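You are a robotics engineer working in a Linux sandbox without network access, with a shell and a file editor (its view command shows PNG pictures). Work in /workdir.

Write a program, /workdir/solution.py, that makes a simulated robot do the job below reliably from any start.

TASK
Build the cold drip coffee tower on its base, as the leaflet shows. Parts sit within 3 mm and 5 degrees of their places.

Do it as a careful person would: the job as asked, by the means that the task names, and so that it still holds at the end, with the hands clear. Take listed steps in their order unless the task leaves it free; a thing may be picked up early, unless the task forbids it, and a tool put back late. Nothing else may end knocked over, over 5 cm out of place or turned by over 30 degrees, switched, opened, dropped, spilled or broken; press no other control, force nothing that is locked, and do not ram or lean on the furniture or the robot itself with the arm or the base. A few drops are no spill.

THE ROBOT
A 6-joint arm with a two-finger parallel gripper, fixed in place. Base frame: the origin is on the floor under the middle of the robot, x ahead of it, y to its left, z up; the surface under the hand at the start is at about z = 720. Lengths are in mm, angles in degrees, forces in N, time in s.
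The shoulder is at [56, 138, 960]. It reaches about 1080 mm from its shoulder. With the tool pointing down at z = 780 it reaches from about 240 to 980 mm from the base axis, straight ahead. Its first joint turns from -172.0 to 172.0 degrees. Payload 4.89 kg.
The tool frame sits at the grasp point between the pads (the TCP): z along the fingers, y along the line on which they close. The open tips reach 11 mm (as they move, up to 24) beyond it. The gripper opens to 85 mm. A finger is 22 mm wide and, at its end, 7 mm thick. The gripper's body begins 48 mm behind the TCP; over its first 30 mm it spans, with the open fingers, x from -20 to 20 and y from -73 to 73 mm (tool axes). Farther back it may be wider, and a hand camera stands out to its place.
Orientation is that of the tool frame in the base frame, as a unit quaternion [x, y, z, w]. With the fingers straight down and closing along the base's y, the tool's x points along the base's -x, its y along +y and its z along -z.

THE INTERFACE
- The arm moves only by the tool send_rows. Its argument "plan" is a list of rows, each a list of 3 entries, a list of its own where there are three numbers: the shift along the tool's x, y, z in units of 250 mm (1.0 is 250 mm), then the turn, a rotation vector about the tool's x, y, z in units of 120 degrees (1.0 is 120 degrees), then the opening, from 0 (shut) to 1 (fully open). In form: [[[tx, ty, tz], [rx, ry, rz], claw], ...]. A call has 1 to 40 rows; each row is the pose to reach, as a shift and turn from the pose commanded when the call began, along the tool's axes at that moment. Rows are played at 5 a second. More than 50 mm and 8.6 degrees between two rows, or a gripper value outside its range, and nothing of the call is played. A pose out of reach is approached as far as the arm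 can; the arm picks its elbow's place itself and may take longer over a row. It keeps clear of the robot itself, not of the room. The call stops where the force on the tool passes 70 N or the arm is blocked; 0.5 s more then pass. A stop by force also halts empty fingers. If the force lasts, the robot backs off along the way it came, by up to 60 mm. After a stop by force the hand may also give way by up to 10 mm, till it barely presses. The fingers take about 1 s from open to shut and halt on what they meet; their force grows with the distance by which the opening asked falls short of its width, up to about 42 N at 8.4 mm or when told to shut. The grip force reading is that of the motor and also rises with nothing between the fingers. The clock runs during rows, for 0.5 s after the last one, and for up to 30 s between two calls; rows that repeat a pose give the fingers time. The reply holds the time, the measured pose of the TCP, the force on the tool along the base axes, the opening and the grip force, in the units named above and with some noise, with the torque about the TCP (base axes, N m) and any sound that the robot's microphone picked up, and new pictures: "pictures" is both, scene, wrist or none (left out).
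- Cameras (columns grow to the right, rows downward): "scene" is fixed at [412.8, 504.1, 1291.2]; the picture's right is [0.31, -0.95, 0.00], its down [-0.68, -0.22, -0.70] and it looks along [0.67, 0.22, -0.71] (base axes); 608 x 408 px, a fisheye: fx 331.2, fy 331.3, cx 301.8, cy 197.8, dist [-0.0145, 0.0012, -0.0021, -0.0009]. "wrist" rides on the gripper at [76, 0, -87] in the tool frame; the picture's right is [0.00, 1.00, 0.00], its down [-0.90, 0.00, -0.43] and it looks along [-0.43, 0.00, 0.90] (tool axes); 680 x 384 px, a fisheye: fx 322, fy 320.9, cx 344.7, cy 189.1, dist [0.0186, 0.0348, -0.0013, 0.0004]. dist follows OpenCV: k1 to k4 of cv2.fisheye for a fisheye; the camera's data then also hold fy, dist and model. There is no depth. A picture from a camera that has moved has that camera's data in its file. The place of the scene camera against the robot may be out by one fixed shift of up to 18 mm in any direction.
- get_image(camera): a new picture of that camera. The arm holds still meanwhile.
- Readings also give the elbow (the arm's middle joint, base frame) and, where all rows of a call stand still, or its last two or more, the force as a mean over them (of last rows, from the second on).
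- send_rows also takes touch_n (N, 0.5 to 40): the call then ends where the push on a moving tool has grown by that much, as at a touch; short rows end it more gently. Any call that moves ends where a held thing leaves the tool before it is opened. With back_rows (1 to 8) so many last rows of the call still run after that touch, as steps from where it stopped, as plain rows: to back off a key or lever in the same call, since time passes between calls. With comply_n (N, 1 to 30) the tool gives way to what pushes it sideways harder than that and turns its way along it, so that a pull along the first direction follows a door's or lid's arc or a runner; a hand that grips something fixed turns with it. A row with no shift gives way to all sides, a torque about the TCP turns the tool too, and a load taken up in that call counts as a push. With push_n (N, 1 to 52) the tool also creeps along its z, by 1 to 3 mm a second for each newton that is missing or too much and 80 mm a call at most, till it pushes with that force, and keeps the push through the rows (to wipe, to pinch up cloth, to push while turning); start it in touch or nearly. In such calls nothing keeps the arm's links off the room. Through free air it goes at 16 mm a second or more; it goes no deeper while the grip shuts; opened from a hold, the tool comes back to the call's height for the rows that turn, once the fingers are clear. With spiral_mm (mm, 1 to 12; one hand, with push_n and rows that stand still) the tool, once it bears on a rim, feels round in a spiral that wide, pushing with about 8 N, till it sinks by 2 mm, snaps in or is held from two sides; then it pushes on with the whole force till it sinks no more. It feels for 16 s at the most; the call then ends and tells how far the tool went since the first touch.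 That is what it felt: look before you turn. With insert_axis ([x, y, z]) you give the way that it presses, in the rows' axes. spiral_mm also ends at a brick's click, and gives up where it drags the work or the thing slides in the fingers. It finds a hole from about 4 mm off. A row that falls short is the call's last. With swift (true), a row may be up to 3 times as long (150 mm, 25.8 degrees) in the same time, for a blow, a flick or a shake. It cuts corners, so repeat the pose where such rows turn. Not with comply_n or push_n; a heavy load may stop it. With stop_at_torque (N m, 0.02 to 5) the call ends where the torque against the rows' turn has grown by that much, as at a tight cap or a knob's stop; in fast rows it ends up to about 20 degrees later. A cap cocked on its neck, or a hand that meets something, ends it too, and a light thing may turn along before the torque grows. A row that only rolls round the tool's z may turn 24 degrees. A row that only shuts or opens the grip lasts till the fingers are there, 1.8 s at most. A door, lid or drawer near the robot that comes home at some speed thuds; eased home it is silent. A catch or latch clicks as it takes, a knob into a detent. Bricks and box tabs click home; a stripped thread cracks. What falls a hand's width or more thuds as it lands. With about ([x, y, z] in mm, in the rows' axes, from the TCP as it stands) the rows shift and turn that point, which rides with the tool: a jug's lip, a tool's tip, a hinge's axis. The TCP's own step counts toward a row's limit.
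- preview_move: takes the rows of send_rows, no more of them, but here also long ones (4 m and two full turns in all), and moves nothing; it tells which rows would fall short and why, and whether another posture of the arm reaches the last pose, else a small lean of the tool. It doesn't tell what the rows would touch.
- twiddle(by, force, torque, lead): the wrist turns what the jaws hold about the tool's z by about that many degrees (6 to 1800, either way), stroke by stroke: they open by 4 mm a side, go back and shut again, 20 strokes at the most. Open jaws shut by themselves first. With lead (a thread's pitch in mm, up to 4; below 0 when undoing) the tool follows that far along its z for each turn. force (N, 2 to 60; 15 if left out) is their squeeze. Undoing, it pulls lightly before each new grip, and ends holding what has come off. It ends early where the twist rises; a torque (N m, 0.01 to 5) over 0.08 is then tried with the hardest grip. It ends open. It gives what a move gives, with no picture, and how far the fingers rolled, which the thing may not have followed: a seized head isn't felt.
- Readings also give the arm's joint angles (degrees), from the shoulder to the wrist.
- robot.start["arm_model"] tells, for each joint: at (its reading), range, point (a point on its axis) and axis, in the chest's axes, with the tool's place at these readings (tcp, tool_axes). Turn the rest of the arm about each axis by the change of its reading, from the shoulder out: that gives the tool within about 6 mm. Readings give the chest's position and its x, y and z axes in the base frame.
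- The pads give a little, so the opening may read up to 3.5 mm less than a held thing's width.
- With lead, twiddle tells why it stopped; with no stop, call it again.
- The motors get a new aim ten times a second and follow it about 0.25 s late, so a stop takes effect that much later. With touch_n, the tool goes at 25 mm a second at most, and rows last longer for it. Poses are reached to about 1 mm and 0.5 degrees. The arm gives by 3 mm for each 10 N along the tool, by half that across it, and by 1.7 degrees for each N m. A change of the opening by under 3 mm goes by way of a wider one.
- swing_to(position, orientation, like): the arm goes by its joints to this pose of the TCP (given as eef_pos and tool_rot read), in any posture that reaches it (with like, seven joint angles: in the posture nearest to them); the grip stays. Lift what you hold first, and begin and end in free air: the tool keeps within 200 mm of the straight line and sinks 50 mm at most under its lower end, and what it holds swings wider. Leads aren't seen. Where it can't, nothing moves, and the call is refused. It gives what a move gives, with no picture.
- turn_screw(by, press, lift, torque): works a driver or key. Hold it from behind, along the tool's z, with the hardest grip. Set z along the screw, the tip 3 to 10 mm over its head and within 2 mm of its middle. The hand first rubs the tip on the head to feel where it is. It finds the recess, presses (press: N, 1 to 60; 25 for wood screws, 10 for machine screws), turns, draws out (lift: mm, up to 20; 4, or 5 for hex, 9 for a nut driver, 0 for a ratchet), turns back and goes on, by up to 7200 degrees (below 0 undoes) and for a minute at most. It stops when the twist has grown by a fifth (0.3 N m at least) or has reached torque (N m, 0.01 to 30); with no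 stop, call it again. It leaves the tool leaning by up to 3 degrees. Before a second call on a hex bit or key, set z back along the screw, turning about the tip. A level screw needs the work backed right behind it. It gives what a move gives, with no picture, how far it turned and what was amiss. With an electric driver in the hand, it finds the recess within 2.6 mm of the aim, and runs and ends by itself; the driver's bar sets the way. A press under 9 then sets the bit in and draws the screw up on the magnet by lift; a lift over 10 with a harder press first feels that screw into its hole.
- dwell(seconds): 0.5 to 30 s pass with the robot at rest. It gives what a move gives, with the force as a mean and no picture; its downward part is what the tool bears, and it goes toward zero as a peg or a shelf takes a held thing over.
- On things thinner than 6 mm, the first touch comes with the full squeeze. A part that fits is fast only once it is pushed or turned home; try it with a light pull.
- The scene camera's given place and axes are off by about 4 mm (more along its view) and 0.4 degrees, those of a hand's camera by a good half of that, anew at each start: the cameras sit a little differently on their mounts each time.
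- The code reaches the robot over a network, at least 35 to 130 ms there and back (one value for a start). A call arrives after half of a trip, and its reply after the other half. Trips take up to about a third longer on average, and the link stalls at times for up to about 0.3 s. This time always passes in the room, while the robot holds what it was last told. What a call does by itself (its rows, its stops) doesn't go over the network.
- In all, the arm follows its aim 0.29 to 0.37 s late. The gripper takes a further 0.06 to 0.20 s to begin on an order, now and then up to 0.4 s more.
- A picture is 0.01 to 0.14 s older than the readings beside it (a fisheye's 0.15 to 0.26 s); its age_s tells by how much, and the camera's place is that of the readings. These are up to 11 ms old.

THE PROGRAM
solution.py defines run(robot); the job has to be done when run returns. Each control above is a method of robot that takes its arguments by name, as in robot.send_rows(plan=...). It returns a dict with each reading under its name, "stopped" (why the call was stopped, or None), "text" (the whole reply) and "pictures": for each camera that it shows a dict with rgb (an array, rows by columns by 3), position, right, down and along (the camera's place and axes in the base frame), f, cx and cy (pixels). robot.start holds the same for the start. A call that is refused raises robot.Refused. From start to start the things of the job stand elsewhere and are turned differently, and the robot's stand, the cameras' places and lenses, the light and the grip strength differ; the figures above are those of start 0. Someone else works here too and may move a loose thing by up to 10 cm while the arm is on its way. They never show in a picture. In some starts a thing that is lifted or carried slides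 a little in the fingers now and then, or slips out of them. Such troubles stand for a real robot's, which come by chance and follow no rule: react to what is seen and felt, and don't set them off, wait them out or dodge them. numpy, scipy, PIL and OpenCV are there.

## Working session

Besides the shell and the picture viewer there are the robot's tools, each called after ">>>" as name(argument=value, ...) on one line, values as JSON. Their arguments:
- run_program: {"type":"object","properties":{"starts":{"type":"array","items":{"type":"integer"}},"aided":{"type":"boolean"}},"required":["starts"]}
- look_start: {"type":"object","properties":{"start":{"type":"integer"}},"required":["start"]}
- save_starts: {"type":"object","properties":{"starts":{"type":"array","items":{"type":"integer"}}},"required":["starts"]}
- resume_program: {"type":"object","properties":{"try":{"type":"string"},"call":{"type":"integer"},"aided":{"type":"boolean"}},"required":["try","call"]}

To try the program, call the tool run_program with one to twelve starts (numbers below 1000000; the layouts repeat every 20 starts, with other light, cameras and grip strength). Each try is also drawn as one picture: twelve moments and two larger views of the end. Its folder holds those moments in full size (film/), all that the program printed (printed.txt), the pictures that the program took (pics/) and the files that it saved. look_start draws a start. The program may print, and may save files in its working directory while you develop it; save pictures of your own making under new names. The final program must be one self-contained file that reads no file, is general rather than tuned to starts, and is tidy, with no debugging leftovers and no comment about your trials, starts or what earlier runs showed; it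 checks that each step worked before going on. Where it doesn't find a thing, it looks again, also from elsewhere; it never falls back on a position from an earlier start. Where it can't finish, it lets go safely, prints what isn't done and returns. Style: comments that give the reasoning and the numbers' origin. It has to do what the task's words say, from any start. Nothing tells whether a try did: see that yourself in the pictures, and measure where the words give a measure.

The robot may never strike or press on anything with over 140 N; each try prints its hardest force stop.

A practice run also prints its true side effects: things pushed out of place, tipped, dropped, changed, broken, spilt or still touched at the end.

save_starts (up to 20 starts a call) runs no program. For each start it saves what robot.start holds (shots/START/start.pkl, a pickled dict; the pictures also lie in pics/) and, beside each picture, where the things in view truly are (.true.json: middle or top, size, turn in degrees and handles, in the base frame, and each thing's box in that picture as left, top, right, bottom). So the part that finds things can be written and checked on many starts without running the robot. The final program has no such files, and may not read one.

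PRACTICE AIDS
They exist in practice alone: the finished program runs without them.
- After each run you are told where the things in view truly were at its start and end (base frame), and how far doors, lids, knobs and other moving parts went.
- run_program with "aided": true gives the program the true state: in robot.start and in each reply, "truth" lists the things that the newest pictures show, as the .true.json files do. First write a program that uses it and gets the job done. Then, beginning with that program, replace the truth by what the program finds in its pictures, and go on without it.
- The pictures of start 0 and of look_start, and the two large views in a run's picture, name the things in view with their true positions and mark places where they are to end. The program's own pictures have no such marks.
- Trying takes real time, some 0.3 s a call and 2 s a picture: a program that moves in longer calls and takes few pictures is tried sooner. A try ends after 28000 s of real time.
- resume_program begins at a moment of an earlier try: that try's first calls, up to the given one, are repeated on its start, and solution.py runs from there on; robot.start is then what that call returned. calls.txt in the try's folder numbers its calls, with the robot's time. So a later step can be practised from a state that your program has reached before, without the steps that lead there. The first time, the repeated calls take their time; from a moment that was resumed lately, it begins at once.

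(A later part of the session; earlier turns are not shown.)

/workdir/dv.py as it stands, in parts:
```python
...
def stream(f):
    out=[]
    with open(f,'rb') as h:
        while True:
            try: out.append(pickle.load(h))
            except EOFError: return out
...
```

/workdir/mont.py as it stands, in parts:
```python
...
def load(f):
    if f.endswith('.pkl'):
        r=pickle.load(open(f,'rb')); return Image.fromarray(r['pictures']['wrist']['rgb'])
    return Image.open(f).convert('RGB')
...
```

```bash
cd /workdir; ls runs pics shots | head -120; cat dimfit.py t6.py
```

```text
pics:

runs:
002_start0
003_start0
004_start0
005_start0
006_start20
006_start21
006_start22
006_start23
006_start24
006_start25
007_start26
007_start27
007_start28
007_start29
007_start32
007_start34
007_start35
007_start36
008_start1
009_start0
010_start41
010_start42
010_start44
010_start48
011_start0

shots:
0
1
10
11
12
13
14
15
16
17
18
19
2
3
4
5
6
7
8
9
# fit radius/height of each edge element of standing loose parts over all views in which they stand still
from lib import *
from dv import *
from scipy.optimize import least_squares
S=shapes(); names=sys.argv[2].split(','); data={n:[] for n in names}
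def elements(shape,P,T):
    cs=np.array([(0,0)]+(CORNERS if shape in(BASE,DECK) else []),float)
    c=cs[np.linalg.norm(P[:,None,:2]-cs,axis=-1).argmin(1)]; d=P[:,:2]-c; r=np.linalg.norm(d,axis=1); out=d/r[:,None]; keys=[]
    for i in range(len(P)):
        if shape in(BASE,DECK) and (abs(P[i,0])>62 or abs(P[i,1])>52):
            k=int(abs(T[i,0])>.5); keys.append(('side',k,P[i,2])); out[i]=0; out[i,k]=np.sign(P[i,k])
        elif T[i,2]>.5: keys.append(('wall',round(r[i],2),0))
        else: keys.append(('ring',round(r[i],2),P[i,2]))
    return keys,out
for d in sorted(glob.glob(sys.argv[1])):
    cam=camera(d); cam.correct(L(d+'/err.pkl') if glob.glob(d+'/err.pkl') else reply(d,14)['error'])
    N=len(glob.glob(d+'/v*.pkl'))
    if N<20: continue
    V=[view(d,n,cam) for n in range(1,N+1)]
    for v in V[:13]: v.screens=V[13].screens; v.th=V[13].th
    for t in V[13].th:
        if t.shape.name not in data: continue
        vs=[]
        for v in V:
            o=own(v,t.shape.name,t.pose)[0]
            if np.linalg.norm(o.pose[:3,3]-t.pose[:3,3])>5: break
            if t.shape is BASE and v.n>17: break
            if np.linalg.norm(v.eye[:3,3]-t.pose[:3,3])<330 and len(v.edges(t.shape,t.pose,[o])[0])>25: vs.append((v,o))
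        ap=[o for v,o in vs]; vs=[v for v,o in vs]
        p=t.pose.copy()
        if t.shape is DECK: p[2,3]=732
        p=refine(vs,t.shape,p,(2,2,0,0,0,2*(t.shape in(BASE,DECK,VALVE))),pose(p[:3,3]),apart_from=ap)
        if agreement(vs,t.shape,[p],ap)[0]>.35: data[t.shape.name].append((vs,p,ap))
for n,inst in data.items():
    sh=S[n]; keys={}; g=np.zeros(60); X=np.zeros((len(inst),6)); free=[0,1,5] if sh in (BASE,DECK) else [0,1,3,4] if 'post' in n else [0,1,2,3,4,5] if sh is VALVE else [0,1]
    for reach in(2.5,2,1.5,1.5):
        obs=[]
        for i,(vs,p,ap) in enumerate(inst):
            q=nudged(p,X[i],pose(p[:3,3]))
            for v in vs:
                P,T=sh.edges(apply(inverse(q),v.eye[:3,3])); ok=v.sees(apply(q,P),ap); P,T=P[ok],T[ok]
                if len(P)<5: continue
                ks,out=elements(sh,P,T); idx=np.array([keys.setdefault(k,len(keys)) for k in ks])
                W=P+np.c_[out*g[2*idx][:,None],g[2*idx+1]]
                px=v.project(apply(q,W)); nr=unit(v.project(apply(q,W+.1*T))-px)[:,::-1]*(1,-1)
                off,ok=edge_pixels(v,px,nr,reach); obs.append((i,v,P[ok],out[ok],idx[ok],(px+off[:,None]*nr)[ok],nr[ok],idx))
        K=2*len(keys)
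        def res(x):
            g=x[:K]; Y=np.zeros((len(inst),6)); Y[:,free]=x[K:].reshape(len(inst),-1); Q=[nudged(p,y,pose(p[:3,3])) for (_,p,_),y in zip(inst,Y)]
            return np.concatenate([((v.project(apply(Q[i],P+np.c_[out*g[2*idx][:,None],g[2*idx+1]]))-px)*nr).sum(1) for i,v,P,out,idx,px,nr,_ in obs]+[.1*x])
        o=least_squares(res,np.r_[g[:K],X[:,free].ravel()],loss='cauchy',f_scale=.4,max_nfev=6); g[:K]=o.x[:K]; X[:,free]=o.x[K:].reshape(len(inst),-1)
    e=o.fun[:-len(o.x)]; idx=np.concatenate([b[4] for b in obs]); al=np.concatenate([b[7] for b in obs])
    print(n,len(inst),'inst',len(obs),'views')
    for k,j in keys.items(): print(f'   {k[0]} {k[1]:.2f} z{k[2]:.1f} -> r {(k[1] if k[0]!="side" else 0)+g[2*j]:.2f} z {k[2]+g[2*j+1]:.2f}  good {(abs(e[idx==j])<.5).sum()/(al==j).sum():.2f} n {(al==j).sum()}')
    if 'post' in n or sh is VALVE: print(np.array([np.r_[rotvec(nudged(p,x,pose(p[:3,3])))[:2]] if sh is not VALVE else np.r_[nudged(p,x,pose(p[:3,3]))[2,2:4]] for (_,p,_),x in zip(inst,X)]).T)
from lib import *
from dv import *
S=shapes(); ims=[]
for d,ns in (('runs/010_start41',(43,44)),('runs/010_start44',(18,28,63,84))):
    cam=camera(d); F=stream(d+'/fits.pkl')
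    for n in ns:
        v=view(d,n,cam); cam.correct(v.r['error'])
        it=[(S[a],p,own(v,a,p)) for k,a,p,t in F if k==n]
        ims.append(label(overlay(v,it,centre=np.array([345,220]),size=320,zoom=1.7),f'{d[-2:]} v{n}'))
sheet(ims,3)
```

View /workdir/start0/pics/000_scene.png

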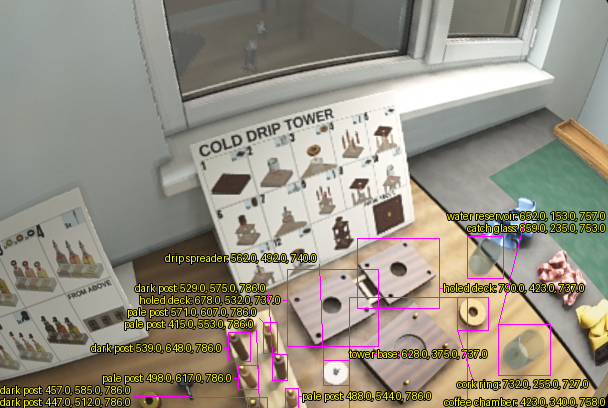

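```bash
cd /workdir && python3 - <<'E'
import json,glob,pickle,numpy as np
np.set_printoptions(suppress=True,precision=1,linewidth=200)
for s in range(20):
    T={}
    for f in glob.glob(f'shots/{s}/pics/*.true.json'):
        d=json.load(open(f)); d=d if isinstance(d,list) else d.get('things',d)
        for t in d: T[(t['name'],tuple(t['centre']))]=t
    st=pickle.load(open(f'shots/{s}/start.pkl','rb'))
    b=[k[1] for k in T if k[0]=='tower base']; dk=[k[1] for k in T if k[0]=='holed deck']
    print(s,b,[d[2] for d in dk],np.array(st['eef_pos']),np.array(st['chest position']))
E
grep -h "STOP\|SOUND\|SETBACK" runs/010_*/log.txt | cut -c1-220 | head -20; grep -n "fit\|hold" runs/010_start48/log.txt | cut -c1-170 | head -60
```

```text
0 [(628.0, 375.0, 737.0)] [737.0, 737.0] [ 540.3  148.4 1008.4] [  0.1  -0.1 959.9]
1 [(541.0, 278.0, 737.0)] [737.0, 737.0] [ 547.3 -101.9 1010.3] [ -0.1   0.1 960. ]
2 [(532.0, 341.0, 737.0)] [737.0, 737.0] [450.7 259.7 968.1] [ -0.1   0.1 960. ]
3 [(645.0, 252.0, 737.0)] [737.0, 737.0] [ 396.5  261.6 1048.5] [ -0.   -0.1 960.1]
4 [(558.0, 256.0, 737.0)] [737.0, 737.0] [ 556.1   70.6 1005.6] [  0.1   0.1 959.9]
5 [(633.0, 156.0, 737.0)] [737.0, 737.0] [206.9 519.  969.2] [ -0.    0.1 960.2]
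6 [(442.0, 223.0, 737.0)] [737.0, 737.0] [ 308.2  412.2 1049. ] [ -0.   -0.1 960.1]
7 [(536.0, 287.0, 737.0)] [737.0, 737.0] [ 557.8   56.2 1051.6] [ -0.1   0.1 960.1]
8 [(420.0, 309.0, 737.0)] [737.0, 737.0] [ 183.   400.7 1039.1] [  0.   -0.  960.1]
9 [(577.0, 294.0, 737.0)] [737.0, 737.0] [123.6 596.6 964.8] [ -0.1  -0.1 960.1]
10 [(464.0, 304.0, 737.0)] [737.0, 737.0] [538.1 329.8 984.6] [ -0.1   0.  960.1]
11 [(627.0, 356.0, 737.0)] [737.0, 737.0] [ 339.9  295.2 1003.1] [ -0.   -0.1 960.1]
12 [(518.0, 76.0, 737.0)] [737.0, 737.0] [ 261.4  548.4 1045.7] [  0.   -0.1 959.9]
13 [(489.0, 274.0, 737.0)] [737.0, 737.0] [ 118.8  621.  1010.3] [  0.1   0.  960.1]
14 [(685.0, 314.0, 737.0)] [737.0, 737.0] [555.2  78.  971.2] [  0.   -0.1 960.1]
15 [(764.0, 273.0, 737.0)] [737.0, 737.0] [ 185.5  447.4 1055.6] [  0.1   0.1 959.9]
16 [(720.0, 321.0, 737.0)] [737.0, 737.0] [ 555.    -2.4 1012.2] [  0.2   0.  959.9]
17 [(735.0, 283.0, 737.0)] [737.0, 737.0] [ 515.2  327.8 1044.5] [ -0.1  -0.1 960. ]
18 [(629.0, 247.0, 737.0)] [737.0, 737.0] [205.1 594.1 994.5] [ -0.   -0.1 960. ]
19 [(636.0, 227.0, 737.0)] [737.0, 737.0] [ 560.1   15.6 1021.6] [ -0.1  -0.  960. ]
[265 v44] SETBACK pale post it does not go in
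[273 v49] SETBACK deck it does not go in
[349 v84] SETBACK deck it does not go in
```

```bash
cd /workdir && ls runs/010_start48 | head -30; cat runs/010_start48/log.txt | cut -c1-200 | tail -20; echo; grep -n "fit\|hold" runs/010_start42/log.txt | cut -c1-190 | head -50
```

```text
calls.txt
film
film.png
log.txt
moves.pkl
pics
printed.txt
solution.py
         ~~~~~~~~^^^^^^^^^^^^
  File "solution.py", line 1115, in run
    Builder(robot).build()
    ~~~~~~~~~~~~~~~~~~~~^^
  File "solution.py", line 1094, in build
    self.take_stock()
    ~~~~~~~~~~~~~~~^^
  File "solution.py", line 841, in take_stock
    views = self.survey()
  File "solution.py", line 813, in survey
    views.append(self.look_from(pose(eye - axes @ self.camera.mount[:3, 3], axes)))
                 ~~~~~~~~~~~~~~^^^^^^^^^^^^^^^^^^^^^^^^^^^^^^^^^^^^^^^^^^^^^^^^^^^
  File "solution.py", line 801, in look_from
    self.travel(next((t for t in options if self.room([t]) > 15), tool))
    ~~~~~~~~~~~^^^^^^^^^^^^^^^^^^^^^^^^^^^^^^^^^^^^^^^^^^^^^^^^^^^^^^^^^
  File "solution.py", line 785, in travel
    raise Setback(f"the arm fell short ({self.arm.reply['stopped']})")
<run_path>.Setback: the arm fell short (None)

[4 v0] END cpu 0.03

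9:[52 v15]  fit base 2 0.68 moved [-0.2  0.1  0. ] tilt  ERR [0.4 0.6 0.5] tilt 0
11:[54 v16]  fit catch glass 1 0.73 moved [ 0.1 -0.1  0. ] tilt  ERR [-0.1 -0.2  0. ] tilt 0
12:[56 v17]  fit catch glass 1 0.71 moved [-0.3  0.2  0. ] tilt  ERR [-0.4 -0.   0. ] tilt 0
13:[56 v17]  fit catch glass 2 0.73 moved [ 0.1 -0.   0. ] tilt  ERR [-0.3 -0.1  0. ] tilt 0
16:[62 v18] hold 0.67 [ 0.2  0.1 -0.4  0.3 -0.5  0. ] 0.67 [ 0.3  0.1 -0.5  0.3 -0.4  0. ] w 56.70 ERR [-0.1 -0.5  1.2] tilt 0
17:[62 v18]  fit base 1 0.60 moved [-0.3 -0.   0. ] tilt  ERR [0.1 0.6 0.5] tilt 0
18:[64 v19] hold 0.60 [ 0.2  0.1 -0.3 -0.   0.1 -0. ] 0.59 [ 0.3  0.1 -0.5  0.   0.1 -0. ] w 56.70 ERR [-0.4  0.3  0.9] tilt 0
20:[71 v20]  fit catch glass 1 0.66 moved [ 0.4 -0.2  0. ] tilt  ERR [-0.5 -0.7  2. ] tilt 0
22:[73 v21]  fit cork ring 1 0.79 moved [-0.1  0.2  0. ] tilt  ERR [0.3 0.3 0.5] tilt 0
23:[75 v22]  fit cork ring 1 0.70 moved [ 0.2 -0.1  0. ] tilt  ERR [0.5 0.3 0.5] tilt 0
24:[75 v22]  fit cork ring 2 0.77 moved [-0.1  0.   0. ] tilt  ERR [0.4 0.3 0.5] tilt 0
27:[87 v23] hold 0.76 [-0.5  0.1  0.1  0.   0.2 -0. ] 0.76 [-0.5  0.1  0.1 -0.   0.2  0. ] w 58.70 ERR [0.2 0.9 0.3] tilt 1
28:[87 v23]  fit catch glass 1 0.68 moved [ 1.  -0.1  0. ] tilt  ERR [ 0.4 -0.8  2. ] tilt 0
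29:[92 v24] hold 0.67 [-0.1 -0.1  0.1  0.  -0.1  0. ] 0.66 [-0.3 -0.1  0.4  0.2 -0.6 -0. ] w 58.70 ERR [ 0.9  0.4 -0.2] tilt 0
32:[105 v25]  fit cork ring 1 0.73 moved [ 0.1 -0.4  0. ] tilt  ERR [-0.5 -0.2  3.5] tilt 0
34:[107 v26]  fit pale post 1 0.55 moved [-0.1  1.8  0. ] tilt [0.4 0.2] ERR [-0.2  1.9 -0. ] tilt 0
35:[109 v27]  fit pale post 1 0.58 moved [0.  0.1 0. ] tilt [0.7 0.1] ERR [-0.4  1.7 -0. ] tilt 0
36:[109 v27]  fit pale post 2 0.59 moved [0.1 0.2 0. ] tilt [0.9 0.2] ERR [-0.3  1.7 -0. ] tilt 0
39:[121 v28] hold 0.60 [ 0.4  0.1  0.1 -0.3  1.   0. ] 0.63 [-1.9  0.1  3.7 -0.4  1.9 -0. ] w 16.60 ERR [ 0.3 -0.   0.4] tilt 1
40:[121 v28]  fit base 1 0.59 moved [ 0.4 -0.2  0. ] tilt  ERR [0.5 0.3 0.5] tilt 0
41:[126 v29] hold 0.57 [-0.7 -0.  -0.1  0.   0.3  0. ] 0.58 [-3.1 -0.1  3.7 -0.   1.3 -0. ] w 16.60 ERR [1.  0.  0.1] tilt 0
43:[132 v30]  fit pale post 1 0.71 moved [ 0.8 -0.2  0. ] tilt [0. 0.] ERR [ 0.4  0.4 -0. ] tilt 0
45:[134 v31]  fit pale post 1 0.55 moved [0.3 1.6 0. ] tilt [0.6 0. ] ERR [-0.2  0.8 -0. ] tilt 0
46:[136 v32]  fit pale post 1 0.58 moved [-0.2 -0.   0. ] tilt [0.9 0.3] ERR [-0.3  0.4 -0. ] tilt 0
47:[136 v32]  fit pale post 2 0.59 moved [0.1 0.2 0. ] tilt [1.  0.3] ERR [-0.3  0.5 -0. ] tilt 0
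50:[148 v33] hold 0.59 [-0.3  0.1  0.  -0.2  1.2  0. ] 0.60 [-1.5  0.1  1.6 -0.2  1.8 -0. ] w 16.70 ERR [0.3 0.1 0.1] tilt 1
51:[148 v33]  fit base 1 0.62 moved [-0.1  0.8  0. ] tilt  ERR [0.4 1.2 0.5] tilt 0
52:[153 v34] hold 0.53 [-0.4  0.1  0.1  0.   0.3 -0. ] 0.56 [-0.3  0.  -0.3  0.   0.4  0. ] w 16.70 ERR [0.6 1.4 0.3] tilt 0
54:[165 v35]  fit pale post 1 0.67 moved [0.8 0.1 0. ] tilt [0.7 0.1] ERR [-0.2  1.3 -0. ] tilt 0
56:[170 v36]  fit pale post 1 0.70 moved [ 1.7 -0.2  0. ] tilt [ 0.1 -0.4] ERR [ 1.5  0.3 -0. ] tilt 0
57:[172 v37]  fit pale post 1 0.74 moved [0.3 0.2 0. ] tilt [ 0.2 -0.5] ERR [ 1.6  0.5 -0. ] tilt 0
58:[172 v37]  fit pale post 2 0.76 moved [ 0.2 -0.1  0. ] tilt [ 0.3 -0.7] ERR [ 1.7  0.4 -0. ] tilt 0
61:[178 v38] hold 0.48 [-0.1  0.  -0.1 -0.5  1.2  0. ] 0.51 [-2.2  0.   3.3 -0.5  1.9 -0. ] w 16.80 ERR [1.2 0.8 0.5] tilt 1
62:[178 v38]  fit base 1 0.46 moved [-0.4 -0.4  0. ] tilt  ERR [0.  0.8 0.5] tilt 0
63:[180 v39] hold 0.59 [-0.1  0.   0.1  0.   0.   0. ] 0.62 [ 1.3  0.1 -2.   0.1 -0.5 -0. ] w 16.80 ERR [ 1.4  0.7 -0.6] tilt 0
65:[186 v40]  fit pale post 1 0.67 moved [ 0.9 -0.7  0. ] tilt [ 0.1 -0.3] ERR [ 0.9  0.5 -0. ] tilt 0
67:[191 v41]  fit pale post 1 0.63 moved [0.6 0.7 0. ] tilt [-0.2  0.1] ERR [ 39.9 110.6  -0. ] tilt 0
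68:[193 v42]  fit pale post 1 0.60 moved [ 0. -0.  0.] tilt [-0.5  0.3] ERR [ 40.1 110.8  -0. ] tilt 0
69:[193 v42]  fit pale post 2 0.65 moved [0. 0. 0.] tilt [-0.4  0.2] ERR [ 40.1 110.7  -0. ] tilt 0
72:[202 v43] hold 0.51 [-0.4  0.2 -0.2  0.4  0.8 -0. ] 0.52 [-7.4 -0.   5.   0.3  5.   0. ] w 16.80 ERR [34.1 97.6 60.3] tilt 0
73:[202 v43]  fit base 1 0.57 moved [ 0.7 -0.7  0. ] tilt  ERR [0.8 0.1 0.5] tilt 0
74:[207 v44] hold 0.59 [-0.   0.  -0.2 -0.1  0.1 -0. ] 0.59 [ 1.4  0.  -1.9 -0.1 -0.6  0. ] w 16.80 ERR [69.6 35.3 33.9] tilt 0
77:[216 v45]  fit pale post 1 0.59 moved [ 0.7 -0.3  0. ] tilt [ 0.1 -0.1] ERR [70.5 35.6 -0. ] tilt 0
79:[218 v46]  fit deck 1 0.83 moved [-0.4 -0.2  0. ] tilt  ERR [-0.4  0.4  0. ] tilt 0
80:[220 v47]  fit deck 1 0.80 moved [ 0.3 -0.1  0. ] tilt  ERR [-0.1  0.3  0. ] tilt 0
81:[220 v47]  fit deck 2 0.85 moved [-0.1  0.   0. ] tilt  ERR [-0.2  0.3  0. ] tilt 0
84:[232 v48] hold 0.81 [-0.1 -0.1 -0.4  0.5  0.1  0. ] 0.81 [-0.1 -0.1 -0.5  0.5  0.1  0. ] w 38.20 ERR [ 0.5 -0.3  1.1] tilt 0
85:[232 v48]  fit pale post 1 0.69 moved [0.  0.8 0. ] tilt [0.4 0.3] ERR [ 0.3  0.8 -0. ] tilt 0
86:[232 v48]  fit pale post 1 0.54 moved [-1.  -1.2  0. ] tilt [-0.1  0.8] ERR [-0.3  0.2 -0. ] tilt 0
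87:[232 v48]  fit pale post 1 0.60 moved [ 0.2 -0.   0. ] tilt [0.1 0.1] ERR [ 1.4  0.3 -0. ] tilt 0
```

```bash
cd /workdir && for s in 41 42 44; do echo == $s; grep -h "take\|down" runs/010_start$s/log.txt | cut -c1-150 | sed 's/yaw,pitch//' | awk '/take/{n=0} {n++; if(n<5) print}' | tail -32; done; python3 - <<'E'
import pickle
from dv import *
M=stream('runs/010_start42/moves.pkl')
for k,r in M:
    if r['stopped']: print(r['text']); break
E
```

```text
== 41
[61 v15] take catch glass [552.6  91.  720. ]  [0. 0.] open 72.60
[87 v19] down [0. 0.] short 4.51 off [0.5 0.7] F [-1.1, 0.7, -1.5] True
[93 v19] down [1.1 0. ] short 0.01 off [-0.2 -0.4] F [0.3, -0.1, 0.8] True
[97 v20] take cork ring [658.5  44.6 720. ]  [-15.   0.] open 74.60
[117 v24] down [0. 0.] short 2.85 off [0.1 1.3] F [0.7, -0.2, 0.6] True
[120 v24] down [1.1 0. ] short 3.55 off [ 1.2 -0.2] F [0.9, 0.5, 0.8] True
[123 v24] down [0.6 1. ] short -2.45 off [-0.5  0.6] F [-0.1, -0.2, 1.1] True
[127 v25] take pale post [274.9 303.4 730. ]  [-5.4  0. ] open 33
[141 v29] down [0. 0.] short 0.94 off [ 0.2 -0.3] F [-0.5, 0.6, 0.4] True
[148 v30] take pale post [348.1 296.4 730. ]  [-5.4  0. ] open 33
[168 v34] down [0. 0.] short 11.50 off [-0.1 -0. ] F [0.2, 1.2, -0.5] True
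[174 v34] down [1.1 0. ] short 0.10 off [0.5 0.7] F [0.5, -0.2, 1.4] True
[178 v35] take pale post [355.1 369.6 730. ]  [-5.4  0. ] open 33
[201 v39] down [0. 0.] short -0.22 off [-0.   0.4] F [0.8, 0.7, -0.1] True
[205 v40] take pale post [428.3 362.6 730. ]  [-5.4  0. ] open 33
[228 v44] down [0. 0.] short 16.52 off [-0.5 -0.4] F [-0.1, 0.8, -0.4] True
[231 v44] down [1.1 0. ] short 18.12 off [0.3 0.6] F [0.5, -0.6, 0.8] True
[234 v44] down [0.6 1. ] short 17.62 off [0.2 0.2] F [-0.3, -0.5, 0.2] True
== 42
[52 v15] take catch glass [391.7 278.9 720. ]  [15.  0.] open 72.60
[66 v19] down [0. 0.] short -0.98 off [0.7 0.2] F [0.3, 0.1, 0.7] True
[71 v20] take cork ring [469.4 182.1 720. ]  [0. 0.] open 74.60
[97 v24] down [0. 0.] short 2.87 off [ 0.9 -0.5] F [0.5, 1.0, 1.3] True
[100 v24] down [1.1 0. ] short -2.83 off [0.3 0.3] F [0.3, 0.1, 0.2] False
[105 v25] take pale post [316.8 450.4 730. ]  [89.  0.] open 33
[128 v29] down [0. 0.] short 0.07 off [ 1.  -0.1] F [-1.1, -0.3, 0.7] True
[132 v30] take pale post [391.6 522.7 730. ]  [89.  0.] open 33
[158 v34] down [0. 0.] short -0.04 off [ 0.5 -0.4] F [0.8, -0.7, 0.2] True
[165 v35] take pale post [465.2 521.4 730. ]  [-1.  0.] open 33
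[182 v39] down [0. 0.] short 0.05 off [-0.2 -0.2] F [0.7, 0.8, 0.1] True
[186 v40] take pale post [429.  558.8 730. ]  [44.  0.] open 33
[209 v44] down [0. 0.] short 11.60 off [1.4 0.2] F [-0.8, -0.5, 0.1] True
[212 v44] down [1.1 0. ] short 0.60 off [0.1 0.4] F [-0.2, 0.5, 0.0] True
[216 v45] take deck [617.1 486.7 732. ]  [-45.   0.] open 55
[236 v49] down [0. 0.] short 12.29 off [0.6 0.3] F [-0.4, 0.5, 0.7] True
[239 v49] down [1.1 0. ] short 12.09 off [ 0.1 -0.4] F [1.0, 0.1, 0.2] True
[242 v49] down [0.6 1. ] short 11.79 off [0.7 0.8] F [0.1, 0.5, -0.1] True
== 44
[51 v19] down [0. 0.] short 0.17 off [ 0.8 -0.6] F [0.5, -0.3, 0.2] True
[55 v20] take cork ring [663.5 173.2 720. ]  [0. 0.] open 74.60
[69 v24] down [0. 0.] short 2.21 off [-0.1  0.1] F [0.4, -0.1, 0.0] True
[72 v24] down [1.1 0. ] short -1.89 off [ 0.1 -0.3] F [-0.6, -0.5, 1.7] False
[76 v25] take pale post [282.8 430.4 730. ]  [3.1 0. ] open 33
[90 v29] down [0. 0.] short 11.00 off [0.3 0.2] F [0.5, 0.0, 0.5] True
[93 v29] down [1.1 0. ] short -0.30 off [0.2 0.3] F [-0.6, -0.1, -0.1] True
[97 v30] take pale post [356.3 434.4 730. ]  [3.1 0. ] open 33
[115 v34] down [0. 0.] short -0.77 off [ 0.8 -1.4] F [-0.1, -1.1, -0.1] True
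[120 v35] take pale post [352.3 507.8 730. ]  [3.1 0. ] open 33
[134 v39] down [0. 0.] short 10.55 off [ 0.2 -0.2] F [-0.2, -0.3, 0.8] True
[137 v39] down [1.1 0. ] short -0.95 off [0.1 0.2] F [0.4, 0.2, 0.1] True
[141 v40] take pale post [425.7 511.8 730. ]  [3.1 0. ] open 33
[155 v44] down [0. 0.] short -0.08 off [0.2 0.6] F [-0.2, -0.3, 0.2] True
[159 v45] take deck [571.2 458.6 732. ]  [-46.4   0. ] open 55
[179 v49] down [0. 0.] short 1.96 off [ 0.2 -0.7] F [0.4, 0.6, 0.0] True
[183 v50] take coffee chamber [588.4  92.  720. ]  [0. 0.] open 67.60
[200 v54] down [0. 0.] short 1.36 off [0.8 0.1] F [-0.3, -0.6, 0.4] True
[204 v55] take drip spreader [450.2 420.6 720. ]  [15.  0.] open 25.40
[218 v59] down [0. 0.] short -0.40 off [-0.6 -0.1] F [0.2, 0.5, 1.2] True
[222 v60] take dark post [321.5 395.7 730. ]  [33.1  0. ] open 33
[236 v64] down [0. 0.] short 0.13 off [ 0.4 -0.4] F [1.0, 0.1, 0.5] True
[240 v65] take dark post [317.6 469.1 730. ]  [48.1  0. ] open 33
[254 v69] down [0. 0.] short 0.11 off [ 0.5 -0.2] F [0.4, 0.1, -0.3] True
[258 v70] take dark post [391.  473.1 730. ]  [48.1  0. ] open 33
[272 v74] down [0. 0.] short -0.31 off [ 0.  -0.1] F [0.3, 0.0, 1.1] True
[276 v75] take dark post [387.  546.5 730. ]  [48.1  0. ] open 33
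[293 v79] down [0. 0.] short 0.02 off [0.2 0.7] F [0.2, 0.1, 1.2] True
[297 v80] take deck [679.  345.5 732. ]  [133.6 -16. ] open 55
[312 v84] down [0. 0.] short 2.66 off [-0.3  0.3] F [0.2, 0.5, -0.6] True
[315 v84] down [1.1 0. ] short 15.46 off [0.3 0.3] F [-0.5, 0.1, 0.3] True
[318 v84] down [0.6 1. ] short 2.26 off [0.1 0. ] F [-0.9, -0.7, 0.1] True
t: 141.8
eef_pos: [533.0, 341.6, 791.0]
tool_rot: [-0.26, 0.966, -0.001, -0.003]
contact_force: [0.3, 0.1, 0.7]
torque: [0.08, -0.03, 0.03]
width: 56.7
grip_force: 30.7
joint angles: [22.5, 29.8, 0.0, 109.0, 138.4, 90.0, -7.6]
elbow: [252.5, 88.8, 1329.0]
joints allow a turn about the tool's z of: [180.0, -160.0]
chest position: [0.1, -0.1, 959.9]
chest axes: [[1.0, 0.0, 0.0], [0.0, 1.0, 0.0], [0.0, 0.0, 1.0]]
stopped in row 4: the force on the tool changed by as much as was asked; the commanded pose now lies on the row's line, as far along as the tool got
```

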